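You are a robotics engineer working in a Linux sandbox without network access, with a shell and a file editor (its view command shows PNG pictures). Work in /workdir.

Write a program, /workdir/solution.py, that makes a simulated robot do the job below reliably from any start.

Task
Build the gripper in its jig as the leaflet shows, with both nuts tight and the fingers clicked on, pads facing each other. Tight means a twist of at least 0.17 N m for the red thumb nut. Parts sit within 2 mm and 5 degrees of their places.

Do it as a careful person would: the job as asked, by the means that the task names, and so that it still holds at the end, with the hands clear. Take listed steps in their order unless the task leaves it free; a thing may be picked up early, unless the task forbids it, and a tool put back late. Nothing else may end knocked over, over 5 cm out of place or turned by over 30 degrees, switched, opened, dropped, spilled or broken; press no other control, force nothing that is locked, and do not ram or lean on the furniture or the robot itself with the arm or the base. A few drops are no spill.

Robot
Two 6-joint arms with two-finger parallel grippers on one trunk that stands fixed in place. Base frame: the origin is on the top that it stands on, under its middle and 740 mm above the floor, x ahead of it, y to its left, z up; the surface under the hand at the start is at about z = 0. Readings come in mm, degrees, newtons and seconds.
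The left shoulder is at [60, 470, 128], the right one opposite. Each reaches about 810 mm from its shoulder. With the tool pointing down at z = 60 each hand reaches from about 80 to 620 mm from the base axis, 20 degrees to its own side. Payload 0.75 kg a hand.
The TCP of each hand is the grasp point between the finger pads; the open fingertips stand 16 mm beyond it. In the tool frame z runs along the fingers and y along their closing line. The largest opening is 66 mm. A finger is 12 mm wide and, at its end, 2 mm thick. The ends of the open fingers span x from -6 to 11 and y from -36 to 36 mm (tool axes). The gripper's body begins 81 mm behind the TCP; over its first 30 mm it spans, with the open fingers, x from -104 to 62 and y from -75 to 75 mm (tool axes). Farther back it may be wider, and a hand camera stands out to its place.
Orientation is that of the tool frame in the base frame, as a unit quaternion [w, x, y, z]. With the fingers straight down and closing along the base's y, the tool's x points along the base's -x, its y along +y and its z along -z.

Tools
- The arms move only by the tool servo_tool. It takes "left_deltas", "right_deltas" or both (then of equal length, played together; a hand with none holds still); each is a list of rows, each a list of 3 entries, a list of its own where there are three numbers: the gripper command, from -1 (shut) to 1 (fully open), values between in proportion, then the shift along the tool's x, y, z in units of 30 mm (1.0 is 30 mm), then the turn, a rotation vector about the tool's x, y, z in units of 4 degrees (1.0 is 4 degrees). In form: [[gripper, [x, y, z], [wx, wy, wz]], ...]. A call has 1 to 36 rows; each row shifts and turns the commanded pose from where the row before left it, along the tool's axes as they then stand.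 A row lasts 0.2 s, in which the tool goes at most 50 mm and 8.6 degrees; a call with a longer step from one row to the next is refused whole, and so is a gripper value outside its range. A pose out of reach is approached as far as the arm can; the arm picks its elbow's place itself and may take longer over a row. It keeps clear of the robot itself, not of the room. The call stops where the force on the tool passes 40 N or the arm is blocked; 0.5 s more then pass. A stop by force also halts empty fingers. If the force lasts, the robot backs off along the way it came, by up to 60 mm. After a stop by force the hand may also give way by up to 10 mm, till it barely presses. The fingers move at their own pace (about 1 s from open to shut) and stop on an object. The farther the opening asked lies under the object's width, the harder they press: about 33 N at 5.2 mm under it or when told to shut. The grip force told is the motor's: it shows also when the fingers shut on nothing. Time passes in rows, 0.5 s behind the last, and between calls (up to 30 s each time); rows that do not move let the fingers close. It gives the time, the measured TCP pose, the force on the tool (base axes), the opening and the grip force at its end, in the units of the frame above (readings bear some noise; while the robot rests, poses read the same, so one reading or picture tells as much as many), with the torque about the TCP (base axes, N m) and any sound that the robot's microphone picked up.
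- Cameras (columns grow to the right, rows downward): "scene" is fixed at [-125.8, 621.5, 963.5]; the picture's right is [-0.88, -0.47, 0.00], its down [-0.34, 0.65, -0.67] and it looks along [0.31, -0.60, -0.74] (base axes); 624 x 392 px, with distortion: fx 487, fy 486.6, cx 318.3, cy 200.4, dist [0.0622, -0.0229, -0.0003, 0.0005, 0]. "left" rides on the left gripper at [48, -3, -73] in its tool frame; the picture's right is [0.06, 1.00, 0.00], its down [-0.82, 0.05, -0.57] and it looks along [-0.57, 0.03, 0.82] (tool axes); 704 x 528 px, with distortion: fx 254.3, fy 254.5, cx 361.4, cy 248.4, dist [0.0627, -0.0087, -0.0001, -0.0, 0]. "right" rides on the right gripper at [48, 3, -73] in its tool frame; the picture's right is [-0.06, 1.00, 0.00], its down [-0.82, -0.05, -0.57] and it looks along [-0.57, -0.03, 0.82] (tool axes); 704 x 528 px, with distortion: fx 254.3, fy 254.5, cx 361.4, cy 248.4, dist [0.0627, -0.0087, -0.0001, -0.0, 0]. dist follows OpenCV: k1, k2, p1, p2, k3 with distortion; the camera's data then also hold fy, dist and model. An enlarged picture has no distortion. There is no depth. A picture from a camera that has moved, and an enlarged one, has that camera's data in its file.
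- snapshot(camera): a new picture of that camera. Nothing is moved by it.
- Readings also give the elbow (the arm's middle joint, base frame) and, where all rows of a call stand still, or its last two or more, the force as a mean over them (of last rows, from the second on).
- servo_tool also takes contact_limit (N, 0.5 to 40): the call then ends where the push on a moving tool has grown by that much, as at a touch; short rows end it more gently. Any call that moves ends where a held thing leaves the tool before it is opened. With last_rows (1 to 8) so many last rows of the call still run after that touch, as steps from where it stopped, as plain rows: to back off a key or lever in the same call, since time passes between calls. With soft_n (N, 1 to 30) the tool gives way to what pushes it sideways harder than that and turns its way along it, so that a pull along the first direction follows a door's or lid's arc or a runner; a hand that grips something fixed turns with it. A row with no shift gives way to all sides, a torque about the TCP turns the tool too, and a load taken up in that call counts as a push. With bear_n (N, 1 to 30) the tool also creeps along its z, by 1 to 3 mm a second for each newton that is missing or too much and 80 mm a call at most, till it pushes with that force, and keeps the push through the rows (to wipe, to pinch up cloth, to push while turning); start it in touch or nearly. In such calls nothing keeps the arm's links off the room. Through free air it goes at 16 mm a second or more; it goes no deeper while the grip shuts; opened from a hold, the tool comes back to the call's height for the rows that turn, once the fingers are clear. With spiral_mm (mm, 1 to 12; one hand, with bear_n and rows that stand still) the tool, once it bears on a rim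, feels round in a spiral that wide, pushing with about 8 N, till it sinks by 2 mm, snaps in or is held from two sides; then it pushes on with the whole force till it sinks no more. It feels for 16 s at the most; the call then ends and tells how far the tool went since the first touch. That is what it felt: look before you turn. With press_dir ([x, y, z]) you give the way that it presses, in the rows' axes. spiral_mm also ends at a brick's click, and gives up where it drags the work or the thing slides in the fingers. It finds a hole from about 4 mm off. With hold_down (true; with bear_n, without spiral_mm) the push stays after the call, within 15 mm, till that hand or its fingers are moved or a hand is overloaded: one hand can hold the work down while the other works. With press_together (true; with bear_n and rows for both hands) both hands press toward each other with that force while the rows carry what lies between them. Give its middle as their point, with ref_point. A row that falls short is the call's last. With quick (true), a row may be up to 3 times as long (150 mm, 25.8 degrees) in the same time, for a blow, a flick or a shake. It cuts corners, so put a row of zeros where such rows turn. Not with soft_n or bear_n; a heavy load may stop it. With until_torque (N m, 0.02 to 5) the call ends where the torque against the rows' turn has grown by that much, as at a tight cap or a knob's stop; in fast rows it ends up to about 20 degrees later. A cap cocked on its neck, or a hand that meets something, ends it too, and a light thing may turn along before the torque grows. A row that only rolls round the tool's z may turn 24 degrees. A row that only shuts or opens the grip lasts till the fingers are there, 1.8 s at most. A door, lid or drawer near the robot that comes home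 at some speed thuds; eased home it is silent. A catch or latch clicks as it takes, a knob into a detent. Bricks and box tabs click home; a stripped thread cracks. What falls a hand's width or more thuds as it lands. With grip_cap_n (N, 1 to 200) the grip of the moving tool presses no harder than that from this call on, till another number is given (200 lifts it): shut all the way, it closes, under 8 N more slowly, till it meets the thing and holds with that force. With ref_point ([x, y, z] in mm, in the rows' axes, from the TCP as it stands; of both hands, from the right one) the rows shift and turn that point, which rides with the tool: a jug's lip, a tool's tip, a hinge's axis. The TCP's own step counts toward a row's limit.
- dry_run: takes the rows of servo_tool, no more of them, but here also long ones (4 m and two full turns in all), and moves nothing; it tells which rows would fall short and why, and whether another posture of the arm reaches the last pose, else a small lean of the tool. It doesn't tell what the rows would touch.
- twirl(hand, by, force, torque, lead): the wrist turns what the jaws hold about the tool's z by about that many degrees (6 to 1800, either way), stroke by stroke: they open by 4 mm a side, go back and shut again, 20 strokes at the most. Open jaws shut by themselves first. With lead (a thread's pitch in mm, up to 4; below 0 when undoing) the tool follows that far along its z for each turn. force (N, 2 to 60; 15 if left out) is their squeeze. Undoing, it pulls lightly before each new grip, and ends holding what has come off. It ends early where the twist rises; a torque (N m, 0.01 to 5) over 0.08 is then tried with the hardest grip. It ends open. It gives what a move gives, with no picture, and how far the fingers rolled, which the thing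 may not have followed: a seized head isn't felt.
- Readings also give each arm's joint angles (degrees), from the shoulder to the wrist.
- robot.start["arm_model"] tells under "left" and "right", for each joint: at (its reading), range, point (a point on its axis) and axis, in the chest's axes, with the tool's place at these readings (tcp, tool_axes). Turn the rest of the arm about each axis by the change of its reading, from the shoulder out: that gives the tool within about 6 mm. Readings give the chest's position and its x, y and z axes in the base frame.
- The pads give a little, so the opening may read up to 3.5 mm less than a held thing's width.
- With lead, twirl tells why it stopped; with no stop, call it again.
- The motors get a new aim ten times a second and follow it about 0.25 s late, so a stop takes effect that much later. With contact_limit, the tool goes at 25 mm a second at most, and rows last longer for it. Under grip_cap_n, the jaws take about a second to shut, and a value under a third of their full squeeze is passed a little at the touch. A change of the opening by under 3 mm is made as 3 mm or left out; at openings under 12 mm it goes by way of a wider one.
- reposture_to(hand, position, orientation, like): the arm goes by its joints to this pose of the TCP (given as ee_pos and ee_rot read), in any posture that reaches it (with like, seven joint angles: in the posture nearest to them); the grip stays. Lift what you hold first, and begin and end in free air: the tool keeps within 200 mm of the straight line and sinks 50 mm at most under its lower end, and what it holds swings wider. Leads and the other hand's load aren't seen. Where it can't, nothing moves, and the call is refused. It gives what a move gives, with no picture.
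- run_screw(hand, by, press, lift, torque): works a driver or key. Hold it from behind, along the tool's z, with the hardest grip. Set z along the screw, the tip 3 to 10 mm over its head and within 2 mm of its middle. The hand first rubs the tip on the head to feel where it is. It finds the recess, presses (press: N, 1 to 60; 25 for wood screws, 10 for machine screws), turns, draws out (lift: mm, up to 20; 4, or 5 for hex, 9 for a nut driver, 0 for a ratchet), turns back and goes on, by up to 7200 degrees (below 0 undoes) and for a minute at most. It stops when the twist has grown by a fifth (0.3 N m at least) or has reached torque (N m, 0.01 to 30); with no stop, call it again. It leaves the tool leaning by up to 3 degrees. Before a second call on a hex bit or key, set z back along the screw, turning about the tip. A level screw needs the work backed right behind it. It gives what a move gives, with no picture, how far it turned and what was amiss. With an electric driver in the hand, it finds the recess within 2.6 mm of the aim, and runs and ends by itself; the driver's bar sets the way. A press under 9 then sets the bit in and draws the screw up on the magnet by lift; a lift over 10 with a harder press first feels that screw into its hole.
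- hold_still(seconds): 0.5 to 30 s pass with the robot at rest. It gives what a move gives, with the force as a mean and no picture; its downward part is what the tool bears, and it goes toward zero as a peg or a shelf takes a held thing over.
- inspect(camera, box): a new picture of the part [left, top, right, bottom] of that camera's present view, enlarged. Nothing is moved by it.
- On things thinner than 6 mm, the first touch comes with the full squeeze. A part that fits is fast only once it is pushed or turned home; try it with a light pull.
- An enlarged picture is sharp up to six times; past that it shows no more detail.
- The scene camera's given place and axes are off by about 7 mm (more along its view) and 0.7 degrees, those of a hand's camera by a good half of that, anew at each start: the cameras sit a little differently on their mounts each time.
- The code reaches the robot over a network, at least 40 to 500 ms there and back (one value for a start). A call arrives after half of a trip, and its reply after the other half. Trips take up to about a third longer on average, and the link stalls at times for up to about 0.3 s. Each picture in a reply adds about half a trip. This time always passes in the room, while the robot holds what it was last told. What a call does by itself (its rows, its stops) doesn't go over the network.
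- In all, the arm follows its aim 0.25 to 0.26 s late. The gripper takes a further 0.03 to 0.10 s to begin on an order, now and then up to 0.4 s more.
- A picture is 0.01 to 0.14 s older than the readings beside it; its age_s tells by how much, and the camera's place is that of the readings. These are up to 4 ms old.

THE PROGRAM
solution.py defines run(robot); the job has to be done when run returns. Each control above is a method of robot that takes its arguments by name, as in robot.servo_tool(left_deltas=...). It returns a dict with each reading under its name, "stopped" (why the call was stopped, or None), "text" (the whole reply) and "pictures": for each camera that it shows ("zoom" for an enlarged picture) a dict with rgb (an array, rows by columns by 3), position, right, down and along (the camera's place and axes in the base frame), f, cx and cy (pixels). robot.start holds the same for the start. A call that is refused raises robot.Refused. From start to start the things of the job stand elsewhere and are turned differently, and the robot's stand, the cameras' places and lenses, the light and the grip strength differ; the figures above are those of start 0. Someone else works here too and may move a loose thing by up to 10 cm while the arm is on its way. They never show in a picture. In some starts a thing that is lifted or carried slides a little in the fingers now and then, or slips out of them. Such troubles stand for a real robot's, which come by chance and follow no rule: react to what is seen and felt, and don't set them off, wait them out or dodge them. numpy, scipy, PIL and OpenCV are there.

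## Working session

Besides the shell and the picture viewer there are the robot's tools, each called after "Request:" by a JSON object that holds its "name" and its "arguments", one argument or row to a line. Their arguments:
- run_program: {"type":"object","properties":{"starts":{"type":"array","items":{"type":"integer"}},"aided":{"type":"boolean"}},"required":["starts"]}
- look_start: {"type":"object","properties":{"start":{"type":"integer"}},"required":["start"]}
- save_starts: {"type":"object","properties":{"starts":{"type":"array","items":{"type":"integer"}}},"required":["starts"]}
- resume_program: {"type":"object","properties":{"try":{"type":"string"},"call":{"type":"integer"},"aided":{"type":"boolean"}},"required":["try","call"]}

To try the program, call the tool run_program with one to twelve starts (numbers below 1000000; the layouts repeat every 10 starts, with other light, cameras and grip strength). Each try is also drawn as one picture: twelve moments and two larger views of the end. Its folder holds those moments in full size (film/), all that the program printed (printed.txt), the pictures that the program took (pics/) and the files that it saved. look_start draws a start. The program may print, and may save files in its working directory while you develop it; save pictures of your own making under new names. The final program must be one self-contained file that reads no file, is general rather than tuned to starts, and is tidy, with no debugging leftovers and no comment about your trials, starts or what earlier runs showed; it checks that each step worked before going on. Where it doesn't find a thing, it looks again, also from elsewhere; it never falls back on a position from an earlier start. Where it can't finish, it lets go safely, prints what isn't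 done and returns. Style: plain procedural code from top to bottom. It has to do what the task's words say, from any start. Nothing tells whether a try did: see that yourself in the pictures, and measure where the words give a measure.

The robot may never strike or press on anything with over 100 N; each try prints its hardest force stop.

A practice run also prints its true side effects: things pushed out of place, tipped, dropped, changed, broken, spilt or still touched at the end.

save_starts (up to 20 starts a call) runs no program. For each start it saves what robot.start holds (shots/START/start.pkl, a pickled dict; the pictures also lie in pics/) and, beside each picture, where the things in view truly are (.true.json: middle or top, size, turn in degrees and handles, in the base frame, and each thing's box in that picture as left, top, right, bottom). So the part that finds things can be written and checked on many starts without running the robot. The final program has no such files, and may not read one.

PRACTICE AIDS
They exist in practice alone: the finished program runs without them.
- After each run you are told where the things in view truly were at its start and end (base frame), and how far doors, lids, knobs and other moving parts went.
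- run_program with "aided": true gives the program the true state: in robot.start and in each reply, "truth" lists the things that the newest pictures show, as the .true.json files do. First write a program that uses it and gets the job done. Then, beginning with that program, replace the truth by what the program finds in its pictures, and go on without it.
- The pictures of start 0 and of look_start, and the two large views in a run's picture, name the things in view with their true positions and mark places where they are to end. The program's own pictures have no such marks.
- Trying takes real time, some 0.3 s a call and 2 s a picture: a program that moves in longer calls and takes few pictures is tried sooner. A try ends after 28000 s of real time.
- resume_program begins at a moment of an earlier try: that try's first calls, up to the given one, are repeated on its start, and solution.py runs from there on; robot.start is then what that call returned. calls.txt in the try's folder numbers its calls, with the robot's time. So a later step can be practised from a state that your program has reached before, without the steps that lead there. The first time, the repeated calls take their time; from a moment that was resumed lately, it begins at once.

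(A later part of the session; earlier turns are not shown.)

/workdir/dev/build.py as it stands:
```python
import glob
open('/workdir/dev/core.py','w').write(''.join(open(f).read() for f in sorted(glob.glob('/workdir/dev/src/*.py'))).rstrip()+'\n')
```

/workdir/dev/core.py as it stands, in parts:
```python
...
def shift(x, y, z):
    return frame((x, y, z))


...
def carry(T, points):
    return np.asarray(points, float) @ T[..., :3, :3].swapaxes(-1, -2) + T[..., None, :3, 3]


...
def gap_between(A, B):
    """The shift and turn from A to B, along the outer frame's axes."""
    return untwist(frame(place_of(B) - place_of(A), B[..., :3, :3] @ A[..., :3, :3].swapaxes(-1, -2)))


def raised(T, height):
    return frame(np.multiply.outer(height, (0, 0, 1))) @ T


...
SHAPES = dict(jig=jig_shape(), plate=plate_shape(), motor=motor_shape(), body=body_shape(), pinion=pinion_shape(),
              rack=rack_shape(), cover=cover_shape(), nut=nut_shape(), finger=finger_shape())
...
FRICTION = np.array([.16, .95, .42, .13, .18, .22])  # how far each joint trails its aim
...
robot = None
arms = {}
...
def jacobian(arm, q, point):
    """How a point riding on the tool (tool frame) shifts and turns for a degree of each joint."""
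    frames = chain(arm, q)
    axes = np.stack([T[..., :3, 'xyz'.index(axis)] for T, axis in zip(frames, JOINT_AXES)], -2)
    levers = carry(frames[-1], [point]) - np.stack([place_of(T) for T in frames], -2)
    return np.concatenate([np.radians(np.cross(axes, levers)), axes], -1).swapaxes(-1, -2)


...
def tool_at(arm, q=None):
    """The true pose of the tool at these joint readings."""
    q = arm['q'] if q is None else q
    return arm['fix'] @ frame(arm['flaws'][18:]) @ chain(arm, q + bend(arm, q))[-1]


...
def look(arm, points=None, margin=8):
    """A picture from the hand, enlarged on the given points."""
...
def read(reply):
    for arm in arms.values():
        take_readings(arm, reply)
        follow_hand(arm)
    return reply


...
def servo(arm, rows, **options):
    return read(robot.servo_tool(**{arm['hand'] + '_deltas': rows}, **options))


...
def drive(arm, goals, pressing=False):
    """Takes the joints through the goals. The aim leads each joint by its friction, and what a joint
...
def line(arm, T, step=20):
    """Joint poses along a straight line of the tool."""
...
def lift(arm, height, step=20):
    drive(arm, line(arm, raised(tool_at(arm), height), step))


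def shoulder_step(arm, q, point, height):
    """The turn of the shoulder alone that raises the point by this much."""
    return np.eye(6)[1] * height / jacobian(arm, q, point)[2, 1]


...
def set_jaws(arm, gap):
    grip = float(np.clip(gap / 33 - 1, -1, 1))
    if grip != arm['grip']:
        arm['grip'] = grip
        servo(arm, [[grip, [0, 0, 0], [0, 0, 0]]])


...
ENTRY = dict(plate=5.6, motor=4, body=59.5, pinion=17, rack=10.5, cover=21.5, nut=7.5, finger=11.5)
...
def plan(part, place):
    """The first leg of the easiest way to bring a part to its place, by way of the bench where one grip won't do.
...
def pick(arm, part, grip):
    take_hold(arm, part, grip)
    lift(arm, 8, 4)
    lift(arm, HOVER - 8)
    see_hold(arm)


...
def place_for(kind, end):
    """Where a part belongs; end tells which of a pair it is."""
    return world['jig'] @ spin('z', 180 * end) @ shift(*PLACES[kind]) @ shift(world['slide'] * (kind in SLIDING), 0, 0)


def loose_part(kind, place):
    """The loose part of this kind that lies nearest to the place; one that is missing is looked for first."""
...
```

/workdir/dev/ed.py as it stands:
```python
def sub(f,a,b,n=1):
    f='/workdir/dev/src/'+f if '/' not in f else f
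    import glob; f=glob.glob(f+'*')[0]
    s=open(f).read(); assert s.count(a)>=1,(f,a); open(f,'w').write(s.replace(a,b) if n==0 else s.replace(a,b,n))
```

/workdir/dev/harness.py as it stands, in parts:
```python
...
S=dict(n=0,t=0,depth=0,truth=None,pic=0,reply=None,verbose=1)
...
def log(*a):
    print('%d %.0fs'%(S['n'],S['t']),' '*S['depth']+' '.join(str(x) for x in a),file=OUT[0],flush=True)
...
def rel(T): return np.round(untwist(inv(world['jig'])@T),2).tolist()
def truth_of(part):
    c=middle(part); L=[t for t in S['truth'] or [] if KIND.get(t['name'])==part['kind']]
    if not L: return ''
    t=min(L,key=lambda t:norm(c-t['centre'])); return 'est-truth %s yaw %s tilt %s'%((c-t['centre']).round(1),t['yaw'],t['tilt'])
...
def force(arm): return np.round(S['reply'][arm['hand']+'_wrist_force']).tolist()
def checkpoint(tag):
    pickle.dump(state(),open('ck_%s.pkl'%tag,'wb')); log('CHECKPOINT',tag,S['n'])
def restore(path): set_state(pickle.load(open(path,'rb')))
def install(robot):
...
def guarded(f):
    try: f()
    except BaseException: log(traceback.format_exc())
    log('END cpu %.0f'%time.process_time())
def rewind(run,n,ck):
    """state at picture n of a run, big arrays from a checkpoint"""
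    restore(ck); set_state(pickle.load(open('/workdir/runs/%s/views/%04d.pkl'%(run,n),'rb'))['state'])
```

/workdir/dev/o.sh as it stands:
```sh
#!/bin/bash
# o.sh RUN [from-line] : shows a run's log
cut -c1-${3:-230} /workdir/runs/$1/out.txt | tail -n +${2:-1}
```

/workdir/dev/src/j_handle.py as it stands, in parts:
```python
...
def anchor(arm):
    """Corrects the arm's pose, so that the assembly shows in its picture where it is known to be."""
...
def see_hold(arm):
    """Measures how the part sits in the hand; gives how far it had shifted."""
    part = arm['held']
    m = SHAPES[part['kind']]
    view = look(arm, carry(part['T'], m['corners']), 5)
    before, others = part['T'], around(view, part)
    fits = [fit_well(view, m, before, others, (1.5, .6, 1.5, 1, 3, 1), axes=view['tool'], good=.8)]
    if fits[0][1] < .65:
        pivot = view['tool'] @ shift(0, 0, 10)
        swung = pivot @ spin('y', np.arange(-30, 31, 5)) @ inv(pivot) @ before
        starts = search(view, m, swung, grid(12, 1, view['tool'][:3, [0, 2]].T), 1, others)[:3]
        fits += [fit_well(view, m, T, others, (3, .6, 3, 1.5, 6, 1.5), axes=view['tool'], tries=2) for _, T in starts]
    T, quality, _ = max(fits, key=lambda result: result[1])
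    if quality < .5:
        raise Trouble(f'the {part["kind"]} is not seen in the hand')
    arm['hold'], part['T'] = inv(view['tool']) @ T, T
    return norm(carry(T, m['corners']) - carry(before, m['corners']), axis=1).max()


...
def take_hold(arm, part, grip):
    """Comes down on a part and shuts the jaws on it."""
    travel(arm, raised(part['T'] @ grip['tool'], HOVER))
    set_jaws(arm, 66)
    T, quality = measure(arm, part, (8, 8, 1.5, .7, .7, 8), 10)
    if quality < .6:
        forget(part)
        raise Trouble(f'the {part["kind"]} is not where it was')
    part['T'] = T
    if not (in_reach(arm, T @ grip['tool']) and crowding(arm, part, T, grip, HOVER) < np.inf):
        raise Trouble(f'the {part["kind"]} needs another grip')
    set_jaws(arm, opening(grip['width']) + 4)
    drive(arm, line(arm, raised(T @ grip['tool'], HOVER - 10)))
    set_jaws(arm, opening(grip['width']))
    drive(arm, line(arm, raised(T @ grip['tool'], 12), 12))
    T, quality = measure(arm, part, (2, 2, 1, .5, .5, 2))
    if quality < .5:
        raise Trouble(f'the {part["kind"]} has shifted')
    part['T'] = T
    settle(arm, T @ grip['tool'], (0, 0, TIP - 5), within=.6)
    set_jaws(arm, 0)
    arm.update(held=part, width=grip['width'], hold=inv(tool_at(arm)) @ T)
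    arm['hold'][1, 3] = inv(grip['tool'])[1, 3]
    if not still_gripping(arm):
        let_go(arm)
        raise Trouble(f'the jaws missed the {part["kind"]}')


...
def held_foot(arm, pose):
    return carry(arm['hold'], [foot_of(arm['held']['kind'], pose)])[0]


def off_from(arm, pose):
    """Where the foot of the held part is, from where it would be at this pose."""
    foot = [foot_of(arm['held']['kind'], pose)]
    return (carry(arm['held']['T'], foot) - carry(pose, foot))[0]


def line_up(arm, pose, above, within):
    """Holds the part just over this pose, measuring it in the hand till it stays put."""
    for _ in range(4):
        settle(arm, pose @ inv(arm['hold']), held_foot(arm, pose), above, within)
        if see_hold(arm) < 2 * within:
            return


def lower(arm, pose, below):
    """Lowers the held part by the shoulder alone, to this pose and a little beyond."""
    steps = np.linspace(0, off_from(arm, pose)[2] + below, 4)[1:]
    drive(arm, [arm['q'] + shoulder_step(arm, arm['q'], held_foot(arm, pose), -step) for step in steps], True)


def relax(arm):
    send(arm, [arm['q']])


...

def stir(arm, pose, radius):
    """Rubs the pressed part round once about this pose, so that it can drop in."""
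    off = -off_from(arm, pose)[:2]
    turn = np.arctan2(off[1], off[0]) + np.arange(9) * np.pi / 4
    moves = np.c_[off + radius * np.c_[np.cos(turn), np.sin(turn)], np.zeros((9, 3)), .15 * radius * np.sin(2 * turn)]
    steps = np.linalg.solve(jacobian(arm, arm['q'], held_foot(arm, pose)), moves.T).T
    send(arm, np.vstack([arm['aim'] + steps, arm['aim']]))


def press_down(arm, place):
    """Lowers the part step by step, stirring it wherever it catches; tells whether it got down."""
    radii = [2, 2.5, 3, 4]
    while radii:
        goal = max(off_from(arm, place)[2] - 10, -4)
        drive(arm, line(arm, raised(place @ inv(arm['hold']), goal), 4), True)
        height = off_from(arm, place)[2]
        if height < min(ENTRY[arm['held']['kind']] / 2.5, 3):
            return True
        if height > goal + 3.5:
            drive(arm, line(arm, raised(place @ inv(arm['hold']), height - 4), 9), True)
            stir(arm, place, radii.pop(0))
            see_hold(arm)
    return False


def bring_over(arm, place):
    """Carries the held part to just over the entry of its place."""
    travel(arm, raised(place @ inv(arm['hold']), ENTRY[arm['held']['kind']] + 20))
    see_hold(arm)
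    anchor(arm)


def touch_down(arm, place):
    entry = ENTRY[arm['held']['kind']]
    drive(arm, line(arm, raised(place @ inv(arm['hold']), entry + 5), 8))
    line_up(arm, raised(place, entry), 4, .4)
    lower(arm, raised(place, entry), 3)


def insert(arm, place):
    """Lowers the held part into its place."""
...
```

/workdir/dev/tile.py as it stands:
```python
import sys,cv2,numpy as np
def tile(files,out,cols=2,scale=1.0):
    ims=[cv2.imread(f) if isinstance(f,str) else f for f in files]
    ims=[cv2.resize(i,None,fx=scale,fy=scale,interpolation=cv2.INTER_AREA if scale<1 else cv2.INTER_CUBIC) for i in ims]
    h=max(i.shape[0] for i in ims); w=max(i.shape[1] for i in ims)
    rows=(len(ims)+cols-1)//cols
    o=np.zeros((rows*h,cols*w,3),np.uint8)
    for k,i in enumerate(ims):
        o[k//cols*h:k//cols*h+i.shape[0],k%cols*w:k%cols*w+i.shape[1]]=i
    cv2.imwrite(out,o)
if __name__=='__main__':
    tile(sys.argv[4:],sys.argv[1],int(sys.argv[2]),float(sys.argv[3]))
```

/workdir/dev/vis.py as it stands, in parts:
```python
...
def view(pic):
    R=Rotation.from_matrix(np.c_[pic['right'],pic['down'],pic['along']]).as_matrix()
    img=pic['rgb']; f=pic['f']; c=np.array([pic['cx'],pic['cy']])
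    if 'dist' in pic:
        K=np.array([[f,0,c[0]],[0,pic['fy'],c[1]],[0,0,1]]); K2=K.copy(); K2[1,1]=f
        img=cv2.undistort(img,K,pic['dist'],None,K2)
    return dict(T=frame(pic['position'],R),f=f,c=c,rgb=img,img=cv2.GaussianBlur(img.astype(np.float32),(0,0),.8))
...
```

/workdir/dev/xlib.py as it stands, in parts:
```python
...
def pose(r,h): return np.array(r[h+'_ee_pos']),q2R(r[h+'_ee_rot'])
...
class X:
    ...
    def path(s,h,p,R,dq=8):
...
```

Request:
{"name": "resume_program", "arguments": {
  "try": "020_start0",
  "call": 24,
  "aided": true
}}

```text
start 0: the program ran to its end; ended at 25 s after 1 calls; force stops 0; side effects: none; picture: runs/021_start0/film.png
truly, at the start (base frame, mm): mounting plate middle [264.0, 153.0, 36.0], turned 24.0 degrees; gripper motor middle [152.0, 218.0, 28.0], turned 4.0 degrees; gripper body middle [258.0, -181.0, 22.0], turned 180.0 degrees; brass pinion middle [104.0, -9.0, 10.0], turned -82.0 degrees; slotted cover middle [113.0, -267.0, 4.0], turned -120.0 degrees; toothed rack middle [20.0, 181.0, 16.0], turned -27.0 degrees; toothed rack middle [6.0, -165.0, 16.0], turned 57.0 degrees; red thumb nut middle [313.0, -299.0, 7.0], turned -98.0 degrees; gripper finger middle [-8.0, -246.0, 6.0], turned 170.0 degrees; red thumb nut middle [238.0, -75.0, 7.0], turned -178.0 degrees; gripper finger middle [85.0, 80.0, 6.0], turned -131.0 degrees; gripper leaflet middle [468.0, -69.0, 133.0], turned -92.0 degrees
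truly, at the end (base frame, mm): mounting plate middle [264.0, 153.0, 36.0], turned 24.0 degrees; gripper motor middle [152.0, 218.0, 28.0], turned 4.0 degrees; gripper body middle [258.0, -181.0, 22.0], turned 180.0 degrees; brass pinion middle [104.0, -9.0, 10.0], turned -82.0 degrees; slotted cover middle [113.0, -267.0, 4.0], turned -120.0 degrees; toothed rack middle [20.0, 181.0, 16.0], turned -27.0 degrees; toothed rack middle [6.0, -165.0, 16.0], turned 57.0 degrees; red thumb nut middle [313.0, -299.0, 7.0], turned -98.0 degrees; gripper finger middle [-8.0, -246.0, 6.0], turned 170.0 degrees; red thumb nut middle [238.0, -75.0, 7.0], turned -178.0 degrees; gripper finger middle [85.0, 80.0, 6.0], turned -131.0 degrees; yellow plug middle [166.0, 555.0, 7.0], turned -90.0 degrees; gripper leaflet middle [468.0, -69.0, 133.0], turned -92.0 degrees
```

```bash
cd /workdir; head -3 runs/020_start0/calls.txt | cut -c1-150; tail -2 runs/020_start0/calls.txt | cut -c1-150; dev/o.sh 021_start0 1 260
```

```text
1 0.1 s dry_run
2 4.0 s servo_tool
3 4.0 s inspect
440 677.7 s inspect
441 679.5 s inspect
375 0s  see_hold TROUBLE the rack is not seen in the hand
375 0s Traceback (most recent call last):
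  File "/workdir/dev/harness.py", line 104, in guarded
    try: f()
         ~^^
  File "solution.py", line 5, in main
    arm=arms['left']; place=place_for('rack',1); core.see_hold(arm); core.anchor(arm)
                                                 ~~~~~~~~~~~~~^^^^^
  File "/workdir/dev/harness.py", line 42, in g
    try: r=f(*a,**k)
           ~^^^^^^^^
  File "/workdir/dev/core.py", line 1274, in see_hold
    raise Trouble(f'the {part["kind"]} is not seen in the hand')
core.Trouble: the rack is not seen in the hand

375 0s END cpu 5
```

Request:
{"name": "resume_program", "arguments": {
  "try": "020_start0",
  "call": 374,
  "aided": true
}}

```text
start 0: the program ran to its end; ended at 760 s after 97 calls; force stops 0; side effects: gr rack0 is still touched; picture: runs/022_start0/film.png
truly, at the start (base frame, mm): mounting plate middle [264.0, 153.0, 36.0], turned 24.0 degrees; gripper motor middle [152.0, 218.0, 28.0], turned 4.0 degrees; gripper body middle [258.0, -181.0, 22.0], turned 180.0 degrees; brass pinion middle [104.0, -9.0, 10.0], turned -82.0 degrees; slotted cover middle [113.0, -267.0, 4.0], turned -120.0 degrees; toothed rack middle [20.0, 181.0, 16.0], turned -27.0 degrees; toothed rack middle [6.0, -165.0, 16.0], turned 57.0 degrees; red thumb nut middle [313.0, -299.0, 7.0], turned -98.0 degrees; gripper finger middle [-8.0, -246.0, 6.0], turned 170.0 degrees; red thumb nut middle [238.0, -75.0, 7.0], turned -178.0 degrees; gripper finger middle [85.0, 80.0, 6.0], turned -131.0 degrees; gripper leaflet middle [468.0, -69.0, 133.0], turned -92.0 degrees
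truly, at the end (base frame, mm): mounting plate middle [175.0, -50.0, 46.0], turned 90.0 degrees; gripper motor middle [175.0, -50.0, 47.0], turned 90.0 degrees; gripper body middle [175.0, -50.0, 45.0], turned -90.0 degrees; brass pinion middle [174.0, -50.0, 67.0], turned 85.0 degrees; slotted cover middle [113.0, -267.0, 4.0], turned -120.0 degrees; toothed rack middle [190.0, -45.0, 85.0], turned 90.0 degrees; toothed rack middle [160.0, -60.0, 73.0], turned -90.0 degrees; red thumb nut middle [313.0, -299.0, 7.0], turned -98.0 degrees; gripper finger middle [-8.0, -246.0, 6.0], turned 170.0 degrees; red thumb nut middle [238.0, -75.0, 7.0], turned -178.0 degrees; gripper finger middle [85.0, 80.0, 6.0], turned -131.0 degrees; gripper leaflet middle [468.0, -69.0, 133.0], turned -92.0 degrees
```

```bash
cd /workdir; dev/o.sh 022_start0 1 330 | grep -v "settle"
```

```text
375 0s see_hold -> 0.11 q 0.86 d [-0.0, 0.0, 0.1, 0.1, 0.1, 0.0] gap 5.9 est-truth [ 0.2 -0.6  1.5] yaw 89.0 tilt 2 
376 0s anchor -> q 0.68 fix [0.4, -0.7, -1.9, 0.0, -0.0, 0.0] 
376 0s TRIAL (0, 0) 3 8
381 590s see_hold -> 0.28 q 0.89 d [0.0, 0.0, 0.2, 0.1, 0.1, 0.0] gap 5.9 est-truth [ 1.  -0.3 -0.1] yaw 90.0 tilt 1 
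382 592s press: short by [-0.5, -0.3, 3.5] F [-2.0, 12.0, 0.0] rel [0.83, -14.13, 67.6, 0.77, 0.8, -179.91]
383 598s    ! servo_tool stopped in row 3 (left hand): it sank and bears again, or is held from two sides; the commanded pose is now the measured one ['the left tool went since the first touch: [0.3, -1.4, -9.8]', 'stopped in row 3 (left hand): it sank and bears again, or is held from two sides; the commanded pose is now the mea
383 598s after [-2.2, -15.26, 57.04, -0.63, 0.16, -179.87] [-1.0, -4.0, 3.0] aim-q [ 0.03  1.52 -2.63  0.05  3.2   0.1 ]
384 599s still [ 0.   -0.   -0.02 -0.    0.02 -0.  ] [1.0, -2.0, 2.0]
385 599s see_hold -> 1.79 q 0.71 d [0.2, -1.2, 0.6, 0.8, 0.2, -0.8] gap 5.9 est-truth [ 1.2 -1.2 -4.2] yaw 90.0 tilt 11 
386 602s aim change [-0.03 -0.22  0.28 -0.07 -0.19 -0.08] [-3.5, -15.82, 75.65, -0.82, -0.3, 179.27]
386 602s TRIAL (0, 1.2) 3 8
389 604s see_hold -> 1.42 q 0.69 d [0.1, 1.4, -0.1, 0.4, -0.2, 0.2] gap 5.9 est-truth [ 1.4  0.5 -4.5] yaw 90.0 tilt 10 
397 615s see_hold -> 0.84 q 0.73 d [-0.5, -0.0, -0.2, 0.1, 1.2, -0.5] gap 5.9 est-truth [ 1.3 -0.4 -4.4] yaw 90.0 tilt 9 
401 620s see_hold -> 0.30 q 0.72 d [-0.1, -0.0, -0.2, 0.1, 0.4, -0.1] gap 5.9 est-truth [ 1.  -0.2 -4.6] yaw 91.0 tilt 10 
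402 623s press: short by [0.6, -0.1, 5.7] F [1.0, -4.0, 4.0] rel [0.86, -16.5, 69.67, -0.32, -0.52, 179.97]
403 636s    ! servo_tool stopped in row 3 (left hand): it sank and bears again, or is held from two sides; the commanded pose is now the measured one ['the left tool went since the first touch: [-2.8, 6.3, -12.9]', 'stopped in row 3 (left hand): it sank and bears again, or is held from two sides; the commanded pose is now the me
403 636s after [6.32, -14.65, 53.38, 0.81, 0.89, 179.71] [1.0, -5.0, 3.0] aim-q [ 0.35  4.35 -8.28 -0.84  6.4   0.37]
404 638s still [ 0.   -0.   -0.01 -0.    0.02  0.  ] [2.0, -5.0, 2.0]
405 638s see_hold -> 2.33 q 0.82 d [0.2, 0.2, 1.9, 0.9, -0.5, 0.4] gap 5.9 est-truth [ 1.3 -0.1 -2. ] yaw 90.0 tilt 1 
406 640s aim change [-0.05 -0.26  0.11 -0.03 -0.1   0.01] [7.1, -15.1, 70.76, 1.12, -1.63, -179.82]
406 640s TRIAL (0, -1.2) 3 8
409 643s see_hold -> 1.43 q 0.86 d [-0.1, 0.3, 1.3, -0.1, -0.2, 0.3] gap 5.9 est-truth [ 1.2  0.1 -1.2] yaw 91.0 tilt 1 
417 653s see_hold -> 1.13 q 0.87 d [-0.0, 0.2, 0.7, 0.7, -0.2, 0.3] gap 5.9 est-truth [ 0.3  0.8 -0.1] yaw 90.0 tilt 0 
419 655s see_hold -> 0.15 q 0.88 d [0.0, -0.0, -0.1, -0.1, -0.0, 0.1] gap 5.9 est-truth [ 1.  -0.1 -0.4] yaw 90.0 tilt 0 
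420 657s press: short by [-1.0, 0.6, 3.4] F [-2.0, 9.0, 2.0] rel [1.72, -13.03, 67.55, -0.47, 0.77, 179.92]
421 667s    ! servo_tool stopped in row 3 (left hand): it sank and bears again, or is held from two sides; the commanded pose is now the measured one ['the left tool went since the first touch: [2.7, -2.9, -9.6]', 'stopped in row 3 (left hand): it sank and bears again, or is held from two sides; the commanded pose is now the mea
421 667s after [-1.15, -15.61, 57.91, -1.87, 0.39, 179.92] [2.0, -8.0, 5.0] aim-q [-0.09 -0.99  2.3  -0.08 -1.16 -0.24]
422 668s still [ 0.   -0.   -0.02  0.    0.02 -0.  ] [1.0, -7.0, 4.0]
423 668s see_hold -> 2.73 q 0.72 d [-0.2, -0.0, 1.5, 2.6, 0.5, 0.2] gap 5.9 est-truth [ 1.4  0.1 -3.6] yaw 91.0 tilt 14 
424 671s aim change [ 0.01 -0.04 -0.49 -0.17  0.22 -0.06] [0.89, -15.37, 72.47, 6.77, 0.38, -179.77]
424 671s TRIAL (1, 1) 2 5
433 683s see_hold -> 0.48 q 0.73 d [-0.4, 0.1, -0.0, 0.5, 0.6, 0.0] gap 5.9 est-truth [ 0.8  0.5 -3.4] yaw 91.0 tilt 9 
434 685s press: short by [-0.1, -0.0, 4.8] F [-2.0, 10.0, 2.0] rel [-1.68, -15.56, 68.77, -1.54, 0.31, 179.97]
435 690s    ! servo_tool stopped in row 3 (left hand): it sank and bears again, or is held from two sides; the commanded pose is now the measured one ['the left tool went since the first touch: [-0.6, 2.7, -11.2]', 'stopped in row 3 (left hand): it sank and bears again, or is held from two sides; the commanded pose is now the me
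435 690s after [0.72, -15.04, 57.13, -1.41, 0.44, 179.93] [-2.0, 6.0, -2.0] aim-q [ 0.08  1.94 -2.43 -0.08  2.5  -0.01]
436 692s still [-0.    0.02 -0.06  0.    0.04 -0.  ] [-1.0, 5.0, -1.0]
437 692s see_hold -> 2.39 q 0.81 d [0.2, 1.1, 0.7, 3.1, -0.7, 0.1] gap 5.9 est-truth [ 1.1 -0.5 -2. ] yaw 90.0 tilt 6 
438 694s aim change [ 0.01 -0.23 -0.29 -0.01  0.16  0.04] [2.61, -14.89, 70.37, 7.05, -1.22, -179.77]
438 694s TRIAL (-1, -1) 2 5
445 703s see_hold -> 2.40 q 0.85 d [0.1, 0.8, 1.4, 1.8, -0.5, 0.2] gap 5.9 est-truth [ 1.4  0.6 -0.2] yaw 90.0 tilt 2 
452 712s see_hold -> 0.32 q 0.85 d [0.0, 0.1, 0.2, 0.3, -0.1, 0.0] gap 5.9 est-truth [ 0.5  0.1 -0.7] yaw 90.0 tilt 0 
453 714s press: short by [0.9, 0.2, 4.8] F [-3.0, 8.0, -1.0] rel [2.55, -14.51, 68.81, 0.32, -1.23, -179.72]
454 732s    ! servo_tool None ['the left tool went since the first touch: [-0.5, 1.1, -0.1]']
454 732s after [1.32, -14.83, 57.32, -0.85, -2.0, -179.13] [-3.0, 12.0, 7.0] aim-q [ 0.03  1.42 -2.22 -0.36  2.96  0.68]
455 733s still [ 0.    0.05 -0.08 -0.    0.04  0.  ] [-2.0, 11.0, 7.0]
456 733s see_hold -> 0.36 q 0.87 d [-0.0, 0.0, -0.0, -0.5, 0.1, -0.1] gap 5.9 est-truth [ 1.5  0.5 -0.2] yaw 91.0 tilt 1 
457 736s aim change [ 0.02 -0.55  0.03  0.29  0.19 -0.33] [-0.29, -13.56, 68.87, -1.27, -1.27, -179.68]
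457 736s TRIAL (0, 1.5) 4 12
466 747s see_hold -> 0.08 q 0.86 d [-0.0, -0.0, 0.0, 0.0, -0.0, 0.1] gap 5.9 est-truth [0.8 0.7 0.2] yaw 90.0 tilt 1 
467 749s press: short by [0.6, -0.5, 3.6] F [-3.0, 12.0, 0.0] rel [1.33, -17.38, 67.6, 0.06, -0.13, -179.96]
468 756s    ! servo_tool stopped in row 3 (left hand): it sank and bears again, or is held from two sides; the commanded pose is now the measured one ['the left tool went since the first touch: [-2.9, 7.1, -9.3]', 'stopped in row 3 (left hand): it sank and bears again, or is held from two sides; the commanded pose is now the mea
468 756s after [4.76, -15.72, 57.9, 1.6, 0.77, 179.85] [0.0, 2.0, 2.0] aim-q [ 0.1   2.66 -4.38 -0.18  4.03 -0.24]
469 758s still [ 0.   -0.01 -0.02  0.    0.03 -0.  ] [-1.0, 0.0, 1.0]
470 758s see_hold -> 0.97 q 0.87 d [0.1, 0.2, 0.2, 1.6, -0.4, 0.0] gap 5.9 est-truth [ 1.4  0.2 -0.7] yaw 90.0 tilt 1 
471 760s aim change [-0.04 -0.46 -0.16 -0.04  0.09  0.25] [6.38, -15.63, 68.83, 2.15, -1.05, -179.77]
471 760s END cpu 13
```

```bash
cd /workdir/dev; python - <<'E'
from ed import sub
s=open('src/j_handle.py').read()
a=s.index('def stir('); b=s.index('def bring_over(')
s=s[:a]+'''def stir(arm, pose, radius):
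    """Rubs the held part in a spiral about this pose, so that it can drop in. The shoulder presses it down
    meanwhile, and the joints with little friction move it."""
    foot = held_foot(arm, pose)
    turn = np.linspace(0, 5 * np.pi, 26)
    size = radius * np.interp(turn, turn[[0, -3, -1]], (.3, 1, 0))
    along = np.minimum(size, 1.2 if arm['held']['kind'] == 'rack' else radius)
    moves = np.c_[np.c_[along * np.cos(turn), size * np.sin(turn)] @ pose[:2, :2].T - off_from(arm, pose)[:2],
                  np.zeros((26, 3)), gap_between(arm['held']['T'], pose)[5] + .25 * size * np.sin(1.7 * turn)]
    weights = np.array([1, 1, .5, .4, .4, 2])
    J = np.vstack([weights[:, None] * jacobian(arm, arm['q'], foot), np.diag(FRICTION * [1, 99, 6, 1, 1, 1])])
    steps = (moves * weights) @ np.linalg.pinv(J)[:, :6].T
    steps[:, 1] = 0
    drive(arm, arm['q'] + shoulder_step(arm, arm['q'], foot, -4) + steps, True)


def press_down(arm, place):
    """Lowers the part step by step, stirring it wherever it catches; tells whether it got down."""
    entry, radii = ENTRY[arm['held']['kind']], [2, 3, 4]
    goal = entry - 5
    lower(arm, place, -goal)
    while (height := off_from(arm, place)[2]) > min(entry / 2.5, 3):
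        if height > goal + 3.5:
            if not radii:
                return False
            stir(arm, place, radii.pop(0))
            see_hold(arm)
            goal = height - 5.5
        else:
            goal = max(height - 7, -4)
            drive(arm, line(arm, raised(place @ inv(arm['hold']), goal), 4), True)
    return True


'''+s[b:]
open('src/j_handle.py','w').write(s)
sub('j',"""def touch_down(arm, place):
    entry = ENTRY[arm['held']['kind']]
    drive(arm, line(arm, raised(place @ inv(arm['hold']), entry + 5), 8))
    line_up(arm, raised(place, entry), 4, .4)
    lower(arm, raised(place, entry), 3)
""","""def hold_at_entry(arm, place):
    entry = ENTRY[arm['held']['kind']]
    drive(arm, line(arm, raised(place @ inv(arm['hold']), entry + 5), 8))
    line_up(arm, raised(place, entry), 4, .4)
""")
sub('j',"touch_down(arm, place)","hold_at_entry(arm, place)")
sub('j',"if fits[0][1] < .65:","if fits[0][1] < arm['sharpness'] - .08:")
sub('j',"arm['hold'], part['T'] = inv(view['tool']) @ T, T\n","arm.update(hold=inv(view['tool']) @ T, sharpness=max(quality, arm['sharpness'] - .03))\n    part['T'] = T\n")
sub('j',"arm.update(held=part, width=grip['width'],","arm.update(held=part, sharpness=quality, width=grip['width'],")
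E
python build.py; cd ..; cat > solution.py <<'E'
import sys; sys.path.insert(0,'/workdir/dev')
from harness import *
def main():
    rewind('020_start0',374,'/workdir/runs/020_start0/ck_5.pkl')
    arm=arms['left']; arm['sharpness']=.85; place=place_for('rack',1); core.see_hold(arm); core.anchor(arm)
    for off in [(0,0),(0,0),(0,1),(0,-1),(.8,.8),(-.8,-.8),(0,0),(0,0)]:
        log('TRIAL',off)
        core.hold_at_entry(arm,place@shift(*off,0))
        log(core.press_down(arm,place@shift(*off,0)))
        relax(arm); core.see_hold(arm)
        core.lift(arm,18,6)
def run(robot):
    install(robot); guarded(main)
E
```

```text
(no output)
```

Request:
{"name": "resume_program", "arguments": {
  "try": "020_start0",
  "call": 374,
  "aided": true
}}

```text
start 0: the program ran to its end; ended at 757 s after 109 calls; force stops 0; side effects: gr rack0 is still touched; picture: runs/023_start0/film.png
truly, at the start (base frame, mm): mounting plate middle [264.0, 153.0, 36.0], turned 24.0 degrees; gripper motor middle [152.0, 218.0, 28.0], turned 4.0 degrees; gripper body middle [258.0, -181.0, 22.0], turned 180.0 degrees; brass pinion middle [104.0, -9.0, 10.0], turned -82.0 degrees; slotted cover middle [113.0, -267.0, 4.0], turned -120.0 degrees; toothed rack middle [20.0, 181.0, 16.0], turned -27.0 degrees; toothed rack middle [6.0, -165.0, 16.0], turned 57.0 degrees; red thumb nut middle [313.0, -299.0, 7.0], turned -98.0 degrees; gripper finger middle [-8.0, -246.0, 6.0], turned 170.0 degrees; red thumb nut middle [238.0, -75.0, 7.0], turned -178.0 degrees; gripper finger middle [85.0, 80.0, 6.0], turned -131.0 degrees; gripper leaflet middle [468.0, -69.0, 133.0], turned -92.0 degrees
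truly, at the end (base frame, mm): mounting plate middle [175.0, -50.0, 46.0], turned 90.0 degrees; gripper motor middle [175.0, -50.0, 47.0], turned 90.0 degrees; gripper body middle [175.0, -50.0, 45.0], turned -90.0 degrees; brass pinion middle [175.0, -50.0, 67.0], turned 29.0 degrees; slotted cover middle [113.0, -267.0, 4.0], turned -120.0 degrees; toothed rack middle [191.0, -53.0, 98.0], turned 90.0 degrees; toothed rack middle [160.0, -50.0, 73.0], turned -90.0 degrees; red thumb nut middle [313.0, -299.0, 7.0], turned -98.0 degrees; gripper finger middle [-8.0, -246.0, 6.0], turned 170.0 degrees; red thumb nut middle [238.0, -75.0, 7.0], turned -178.0 degrees; gripper finger middle [85.0, 80.0, 6.0], turned -131.0 degrees; gripper leaflet middle [468.0, -69.0, 133.0], turned -92.0 degrees
```

```bash
cd /workdir; dev/o.sh 023_start0 1 150 | grep -v "settle\|see_hold -> 0"
```

```text
376 0s anchor -> q 0.68 fix [0.2, -0.4, -1.5, -0.1, -0.0, 0.0] 
376 0s TRIAL (0, 0)
383 593s press: short by [0.1, 0.6, 6.1] F [-1.0, 3.0, 2.0] rel [1.41, -14.58, 68.09, 0.82, 0.27, -179.9]
384 600s  press: short by [0.3, 0.4, -0.6] F [-1.0, 7.0, -1.0] rel [1.96, -15.06, 63.53, 1.59, 0.78, -179.97]
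384 600s stir -> 2 F [-1.0, 7.0, -1.0] rel [1.96, -15.06, 63.53, 1.59, 0.78, -179.97] 
386 601s press: short by [0.1, 0.5, 0.5] F [7.0, -22.0, 3.0] rel [1.52, -14.96, 57.18, 0.02, 0.12, -179.76]
386 601s True
389 604s TRIAL (0, 0)
393 609s press: short by [0.3, -0.4, 5.1] F [-5.0, 19.0, -2.0] rel [1.16, -14.69, 67.08, -0.8, -0.7, 179.85]
394 615s  press: short by [0.5, 0.4, -3.6] F [5.0, -11.0, 4.0] rel [2.09, -15.33, 59.6, 1.95, 1.09, -179.98]
394 615s stir -> 2 F [5.0, -11.0, 4.0] rel [2.09, -15.33, 59.6, 1.95, 1.09, -179.98] 
396 617s press: short by [0.1, -0.5, 4.5] F [6.0, -19.0, 5.0] rel [0.46, -15.19, 57.16, -0.26, -0.31, -179.97]
396 617s True
399 620s TRIAL (0, 1)
409 633s press: short by [-0.5, -0.9, 6.1] F [-3.0, 13.0, -1.0] rel [0.47, -15.45, 67.94, -0.29, 0.15, 179.69]
410 640s  press: short by [0.0, -1.5, 4.0] F [2.0, -8.0, 9.0] rel [-0.27, -16.04, 67.77, -0.41, 0.02, 179.86]
410 640s stir -> 2 F [2.0, -8.0, 9.0] rel [-0.27, -16.04, 67.77, -0.41, 0.02, 179.86] 
412 646s  press: short by [2.9, -1.0, 4.2] F [1.0, 3.0, 5.0] rel [0.26, -18.92, 67.86, 0.68, -0.65, -179.99]
412 646s stir -> 3 F [1.0, 3.0, 5.0] rel [0.26, -18.92, 67.86, 0.68, -0.65, -179.99] 
414 653s  press: short by [-0.5, -0.6, 0.5] F [4.0, -12.0, 3.0] rel [0.89, -15.43, 64.56, -1.36, 0.09, 179.82]
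414 653s stir -> 4 F [4.0, -12.0, 3.0] rel [0.89, -15.43, 64.56, -1.36, 0.09, 179.82] 
416 655s press: short by [-0.1, -0.1, 0.4] F [6.0, -24.0, 2.0] rel [0.93, -15.81, 57.49, 0.17, 0.16, -179.98]
416 655s True
419 658s TRIAL (0, -1)
424 664s press: short by [0.5, -1.0, 6.2] F [-2.0, 13.0, 0.0] rel [0.5, -14.24, 68.12, -0.78, 0.57, 179.89]
425 670s  press: short by [1.3, 0.3, -2.1] F [4.0, -12.0, 4.0] rel [1.69, -15.31, 61.97, 1.55, -0.58, -179.95]
425 670s stir -> 2 F [4.0, -12.0, 4.0] rel [1.69, -15.31, 61.97, 1.55, -0.58, -179.95] 
427 672s press: short by [0.9, 0.1, 2.6] F [6.0, -22.0, 4.0] rel [0.93, -14.95, 57.32, -0.4, -0.19, -179.87]
427 672s True
430 675s TRIAL (0.8, 0.8)
439 687s press: short by [-0.0, -0.5, 4.2] F [-2.0, 6.0, -1.0] rel [0.41, -15.26, 66.08, -0.11, 0.03, 179.84]
440 694s  press: short by [-0.4, 1.5, -2.6] F [2.0, -11.0, 4.0] rel [2.21, -15.37, 59.53, -0.88, -0.23, 179.66]
440 694s stir -> 2 F [2.0, -11.0, 4.0] rel [2.21, -15.37, 59.53, -0.88, -0.23, 179.66] 
441 694s True
444 697s TRIAL (-0.8, -0.8)
450 705s press: short by [0.3, -0.3, 8.0] F [-0.0, -1.0, 3.0] rel [1.24, -14.24, 69.84, 0.96, -0.02, 179.94]
451 711s  press: short by [-1.3, -0.2, 3.2] F [-3.0, 12.0, -2.0] rel [1.86, -12.81, 68.9, 0.58, -0.4, 179.94]
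451 711s stir -> 2 F [-3.0, 12.0, -2.0] rel [1.86, -12.81, 68.9, 0.58, -0.4, 179.94] 
453 717s  press: short by [0.5, 1.6, -2.5] F [-1.0, 6.0, -2.0] rel [3.99, -14.56, 62.59, -0.46, -1.38, 179.84]
453 717s stir -> 3 F [-1.0, 6.0, -2.0] rel [3.99, -14.56, 62.59, -0.46, -1.38, 179.84] 
455 719s press: short by [0.8, -0.0, 1.4] F [6.0, -22.0, 3.0] rel [1.72, -14.97, 57.25, -0.14, -0.2, -179.74]
455 719s True
458 722s TRIAL (0, 0)
468 736s press: short by [0.4, -0.5, 0.8] F [-4.0, 10.0, 0.0] rel [1.52, -15.22, 62.88, 0.14, 1.23, -179.86]
469 737s press: short by [0.3, -0.9, 3.2] F [5.0, -18.0, 2.0] rel [0.07, -15.16, 59.05, -0.12, 0.22, -179.88]
469 737s True
472 740s TRIAL (0, 0)
477 746s press: short by [0.0, 0.4, 4.3] F [-6.0, 21.0, -4.0] rel [1.96, -15.09, 66.31, 0.57, 1.03, -179.8]
478 752s  press: short by [0.1, -0.1, 0.7] F [-0.0, 7.0, 0.0] rel [1.47, -14.91, 63.03, 1.21, 1.16, -179.96]
478 752s stir -> 2 F [-0.0, 7.0, 0.0] rel [1.47, -14.91, 63.03, 1.21, 1.16, -179.96] 
480 754s press: short by [0.1, -0.9, 1.3] F [7.0, -21.0, 3.0] rel [-0.02, -15.25, 57.26, -0.22, -0.61, -179.86]
480 754s True
483 757s END cpu 13
```

```bash
cd /workdir; cat > solution.py <<'E'
import sys; sys.path.insert(0,'/workdir/dev')
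from harness import *
def main():
    restore('/workdir/runs/020_start0/ck_6.pkl')
    place=place_for('nut',0); part=loose_part('nut',place)
    arm,grip,part['T'],target,last=core.plan(part,place)
    core.pick(arm,part,grip); core.bring_over(arm,target); core.hold_at_entry(arm,target)
    checkpoint('entry')
    core.lower(arm,target,-2); core.see_hold(arm)
    core.stir(arm,target,1.5); core.see_hold(arm)
    checkpoint('on')
    for i in range(3):
        log('q',arm['q'].round(1))
        r=read(core.robot.twirl(hand=arm['hand'],by=720,force=15,torque=.25,lead=1))
        log(r['text']); log('q',arm['q'].round(1),'tool',rel(tool_at(arm)),arm['gap'])
        core.look(arm,carry(target,SHAPES['nut']['corners']),15); log(truth_of(part))
def run(robot):
    install(robot); guarded(main)
E
```

```text
(no output)
```

Request:
{"name": "resume_program", "arguments": {
  "try": "020_start0",
  "call": 441,
  "aided": true
}}

```text
start 0: the program ran to its end; ended at 925 s after 41 calls; force stops 0; side effects: gr cover is still touched; picture: runs/024_start0/film.png
truly, at the start (base frame, mm): mounting plate middle [264.0, 153.0, 36.0], turned 24.0 degrees; gripper motor middle [152.0, 218.0, 28.0], turned 4.0 degrees; gripper body middle [258.0, -181.0, 22.0], turned 180.0 degrees; brass pinion middle [104.0, -9.0, 10.0], turned -82.0 degrees; slotted cover middle [113.0, -267.0, 4.0], turned -120.0 degrees; toothed rack middle [20.0, 181.0, 16.0], turned -27.0 degrees; toothed rack middle [6.0, -165.0, 16.0], turned 57.0 degrees; red thumb nut middle [313.0, -299.0, 7.0], turned -98.0 degrees; gripper finger middle [-8.0, -246.0, 6.0], turned 170.0 degrees; red thumb nut middle [238.0, -75.0, 7.0], turned -178.0 degrees; gripper finger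 middle [85.0, 80.0, 6.0], turned -131.0 degrees; gripper leaflet middle [468.0, -69.0, 133.0], turned -92.0 degrees
truly, at the end (base frame, mm): mounting plate middle [180.0, -51.0, 49.0], turned 90.0 degrees; gripper motor middle [180.0, -50.0, 49.0], turned 90.0 degrees; gripper body middle [180.0, -50.0, 48.0], turned -90.0 degrees; brass pinion middle [183.0, -51.0, 70.0], turned 36.0 degrees; slotted cover middle [183.0, -51.0, 74.0], turned -90.0 degrees; toothed rack middle [199.0, -50.0, 74.0], turned 90.0 degrees; toothed rack middle [168.0, -52.0, 77.0], turned -90.0 degrees; gripper finger middle [-8.0, -246.0, 6.0], turned 170.0 degrees; red thumb nut middle [185.0, 2.0, 90.0], turned 6.0 degrees; gripper finger middle [85.0, 80.0, 6.0], turned -131.0 degrees; gripper leaflet middle [468.0, -69.0, 133.0], turned -92.0 degrees
```

```bash
cd /workdir; dev/o.sh 024_start0 1 420 | grep -v "^left_\|^chest\|^right_[fgj]\|^right_e"
```

```text
441 0s plan -> nut right grip [0.0, 0.0, 7.0, 180.0, 0.0, 0.0] w 22.0 c 1.2 lean 0/0 last True to [176.4, 3.0, 74.5, 0.0, 0.0, 179.5] cpu 17
441 0s pick 
445 702s  measure -> q 0.87 d [-0.4, 0.1, 1.5, -0.0, 0.2, -0.5] est-truth [ 0.2 -0.1  1.5] yaw -178.0 tilt 0 
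450 708s  measure -> q 0.87 d [0.2, 0.4, 0.2, 0.0, 0.1, 0.1] est-truth [0.5 0.3 1.8] yaw -178.0 tilt 0 
456 717s  settle 6 [-0.16, 0.51, 0.42, -0.78, 0.43, 0.04]
460 722s  see_hold -> 0.45 q 0.92 d [0.2, 0.3, 0.2, -0.1, 0.0, -0.0] gap 20.7 est-truth [0.1 0.4 2.1] yaw -178.0 tilt 0 
465 732s see_hold -> 0.15 q 0.92 d [-0.1, -0.0, -0.1, -0.0, 0.4, -0.0] gap 20.7 est-truth [0.5 0.6 1.2] yaw 3.0 tilt 1 
466 732s anchor -> q 0.70 fix [-0.4, 0.2, -0.4, 0.4, -0.2, 0.0] cpu 3
471 743s settle 4 [0.28, 0.27, 4.59, -0.17, 0.06, 0.13]
472 743s see_hold -> 0.10 q 0.92 d [-0.1, -0.0, 0.1, -0.0, 0.1, 0.0] gap 20.7 est-truth [ 0.5 -0.6  1.5] yaw 3.0 tilt 0 
472 743s CHECKPOINT entry 472
473 745s press: short by [-0.3, 0.0, 5.9] F [-1.0, -8.0, 8.0] rel [52.74, 0.41, 82.48, 0.84, 0.18, 90.15]
474 745s see_hold -> 0.15 q 0.92 d [-0.0, -0.0, 0.1, 0.1, -0.2, 0.0] gap 20.7 est-truth [ 1.  -0.2  1.9] yaw 3.0 tilt 0 
475 751s  press: short by [-0.3, -0.0, 3.6] F [-3.0, -17.0, 4.0] rel [52.64, 0.37, 82.49, 0.89, 0.38, 90.04]
475 751s stir -> 1.5 F [-3.0, -17.0, 4.0] rel [52.64, 0.37, 82.49, 0.89, 0.38, 90.04] 
476 751s see_hold -> 0.08 q 0.92 d [0.0, 0.0, 0.0, 0.1, -0.2, 0.0] gap 20.7 est-truth [ 0.8 -0.1  2. ] yaw 3.0 tilt 0 
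476 751s CHECKPOINT on 476
476 751s q [77.7 40.  61.5 -2.7 78.4 79.1]
477 815s    ! twirl None ['fingers rolled: 302.0', 'strokes: 6']
477 815s time_s: 814.6
right_wrist_force: [-0.2, -7.8, -2.2]
right_mean force: [-1.65, -8.88, -2.67]
right_torque: [0.22, 0.03, 0.0]
fingers rolled: 302.0
strokes: 6
477 815s q [ 77.7  40.8  60.7  -2.8  79.1 148.8] tool [53.67, 0.43, 103.39, -177.11, -31.8, 1.35] 53.3
478 815s est-truth [ 0.5  0.7 -1.5] yaw 82.0 tilt 0
478 815s q [ 77.8  40.7  60.9  -2.8  78.9 148.9]
479 883s    ! twirl None ['fingers rolled: 79.0', 'strokes: 3']
479 883s time_s: 882.7
right_wrist_force: [-2.2, -6.8, -0.4]
right_mean force: [-2.16, -6.81, -0.38]
right_torque: [0.19, -0.02, 0.03]
fingers rolled: 79.0
strokes: 3
479 883s q [ 77.   42.4  60.8  -1.7  77.9 173.7] tool [55.81, -2.72, 88.96, -178.82, 8.56, 1.85] 65.9
480 883s est-truth [  3.9   3.1 -14.9] yaw 6.0 tilt 0
480 883s q [ 77.   42.5  60.8  -1.7  77.9 173.7]
481 925s    ! twirl the grip shut on nothing ['fingers rolled: 0.0', 'strokes: 0', 'stopped: the grip shut on nothing']
481 925s time_s: 925.3
right_wrist_force: [-3.6, 8.1, 0.8]
right_mean force: [-4.05, 8.61, 0.31]
right_torque: [0.0, 0.04, 0.01]
fingers rolled: 0.0
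strokes: 0
stopped: the grip shut on nothing
481 925s q [ 78.9  43.   59.4   0.   78.1 131.2] tool [66.21, 17.32, 91.42, -167.64, -58.65, -1.13] 0.0
482 925s est-truth [-27.1  14.7 -15.5] yaw 6.0 tilt 7
482 925s END cpu 26
```

```bash
cd /workdir; ls runs/024_start0/pics runs/024_start0/film | tr '\n' ' '; tail -8 runs/024_start0/calls.txt; python dev/tile.py v/a.png 3 0.6 $(ls runs/024_start0/pics/*zoom.png | tail -5) runs/024_start0/film/0[6]*.png
```

```text
runs/024_start0/film: 00_580s.png 01_611s.png 02_611s.png 03_645s.png 04_680s.png 05_680s.png 06_716s.png 07_716s.png 08_815s.png 09_883s.png 10_883s.png 11_925s.png  runs/024_start0/pics: 489_zoom.json 489_zoom.png 494_zoom.json 494_zoom.png 499_zoom.json 499_zoom.png 510_zoom.json 510_zoom.png 515_zoom.json 515_zoom.png 516_zoom.json 516_zoom.png 522_zoom.json 522_zoom.png 524_zoom.json 524_zoom.png 526_zoom.json 526_zoom.png 529_zoom.json 529_zoom.png 532_zoom.json 532_zoom.png 534_zoom.json 534_zoom.png 475 751.2 s servo_tool
476 751.3 s inspect
477 814.6 s twirl
478 814.9 s inspect
479 882.7 s twirl
480 882.8 s inspect
481 925.3 s twirl
482 925.4 s inspect
```

View /workdir/v/a.png

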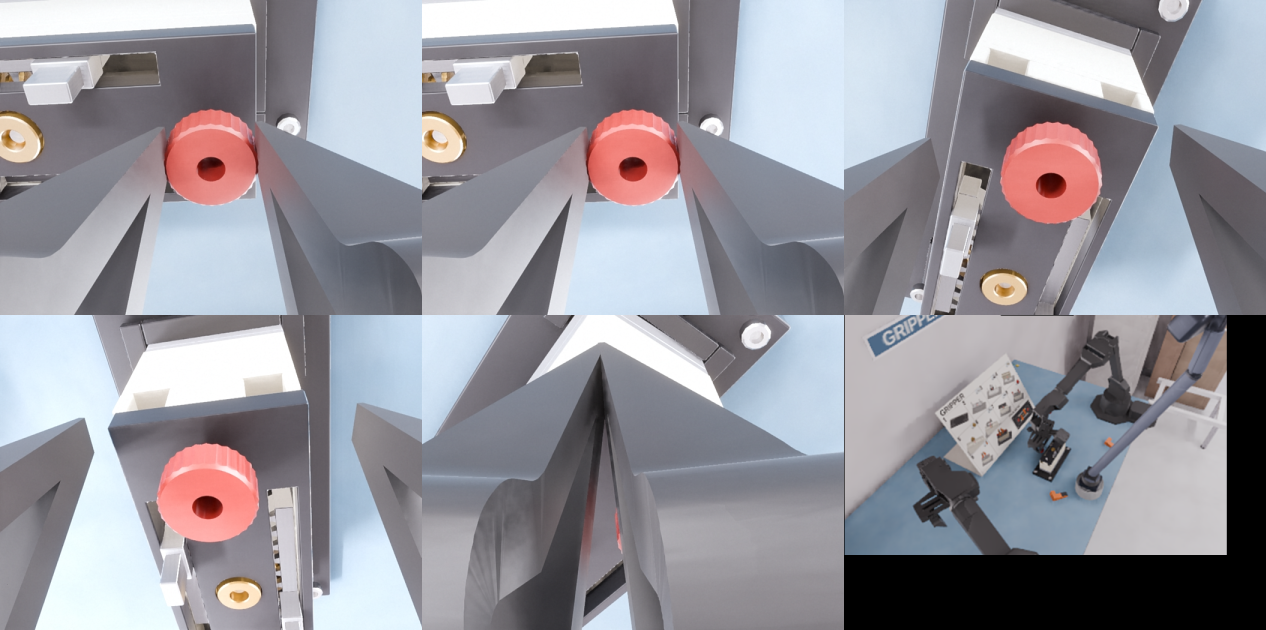

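```bash
cd /workdir; cat > solution.py <<'E'
import sys; sys.path.insert(0,'/workdir/dev')
from harness import *
def roll(arm,deg,step=22,**o):
    n=int(abs(deg)/step)+1
    r=servo(arm,[[arm['grip'],[0,0,0],[0,0,deg/n/4]]]*n,**o)
    arm['aim']=arm['q'] if r['stopped'] else arm['aim']+[0,0,0,0,0,deg]
    log('roll',round(deg),'q',arm['q'].round(1),'lag %.1f'%(arm['aim'][5]-arm['q'][5]),'T',r[arm['hand']+'_torque'],'F',force(arm),'gap',arm['gap'],'tip',rel(tool_at(arm)@shift(0,0,16.5))[:3])
    return r
def tr(arm,target):
    core.look(arm,carry(target,SHAPES['nut']['corners']),15)
    log([(t['name'][:3],t['centre'],t['yaw'],t['tilt']) for t in S['truth'] if t['name'] in('red thumb nut','mounting plate') and t['centre'][2]>20])
def main():
    restore('/workdir/runs/024_start0/ck_on.pkl')
    arm=arms['right']; target=place_for('nut',0); tr(arm,target)
    roll(arm,160-arm['q'][5],16,until_torque=.1); tr(arm,target)
    arm['held']=None
    for i in range(9):
        set_jaws(arm,30); roll(arm,-160-arm['q'][5]); set_jaws(arm,0)
        core.drive(arm,[arm['q']+shoulder_step(arm,arm['q'],(0,0,16),-1)],True)
        r=roll(arm,320,16,until_torque=.1); tr(arm,target)
        if r['stopped']: break
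    checkpoint('snug')
    set_jaws(arm,30); roll(arm,-100-arm['q'][5]); set_jaws(arm,0)
    for i in range(16):
        roll(arm,4)
        if i%4==3: tr(arm,target)
def run(robot):
    install(robot); guarded(main)
E
```

```text
(no output)
```

Request:
{"name": "resume_program", "arguments": {
  "try": "024_start0",
  "call": 476,
  "aided": true
}}

```text
start 0: the program ran to its end; ended at 866 s after 68 calls; force stops 0; side effects: gr nut1 is still touched; picture: runs/025_start0/film.png
truly, at the start (base frame, mm): mounting plate middle [264.0, 153.0, 36.0], turned 24.0 degrees; gripper motor middle [152.0, 218.0, 28.0], turned 4.0 degrees; gripper body middle [258.0, -181.0, 22.0], turned 180.0 degrees; brass pinion middle [104.0, -9.0, 10.0], turned -82.0 degrees; slotted cover middle [113.0, -267.0, 4.0], turned -120.0 degrees; toothed rack middle [20.0, 181.0, 16.0], turned -27.0 degrees; toothed rack middle [6.0, -165.0, 16.0], turned 57.0 degrees; red thumb nut middle [313.0, -299.0, 7.0], turned -98.0 degrees; gripper finger middle [-8.0, -246.0, 6.0], turned 170.0 degrees; red thumb nut middle [238.0, -75.0, 7.0], turned -178.0 degrees; gripper finger middle [85.0, 80.0, 6.0], turned -131.0 degrees; gripper leaflet middle [468.0, -69.0, 133.0], turned -92.0 degrees
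truly, at the end (base frame, mm): mounting plate middle [175.0, -50.0, 46.0], turned 90.0 degrees; gripper motor middle [174.0, -51.0, 47.0], turned 90.0 degrees; gripper body middle [175.0, -50.0, 45.0], turned -90.0 degrees; brass pinion middle [174.0, -51.0, 67.0], turned 37.0 degrees; slotted cover middle [175.0, -51.0, 71.0], turned -90.0 degrees; toothed rack middle [189.0, -50.0, 73.0], turned 90.0 degrees; toothed rack middle [159.0, -52.0, 73.0], turned -90.0 degrees; gripper finger middle [-8.0, -246.0, 6.0], turned 170.0 degrees; red thumb nut middle [175.0, 3.0, 82.0], turned -31.0 degrees; gripper finger middle [85.0, 80.0, 6.0], turned -131.0 degrees; gripper leaflet middle [468.0, -69.0, 133.0], turned -92.0 degrees
```

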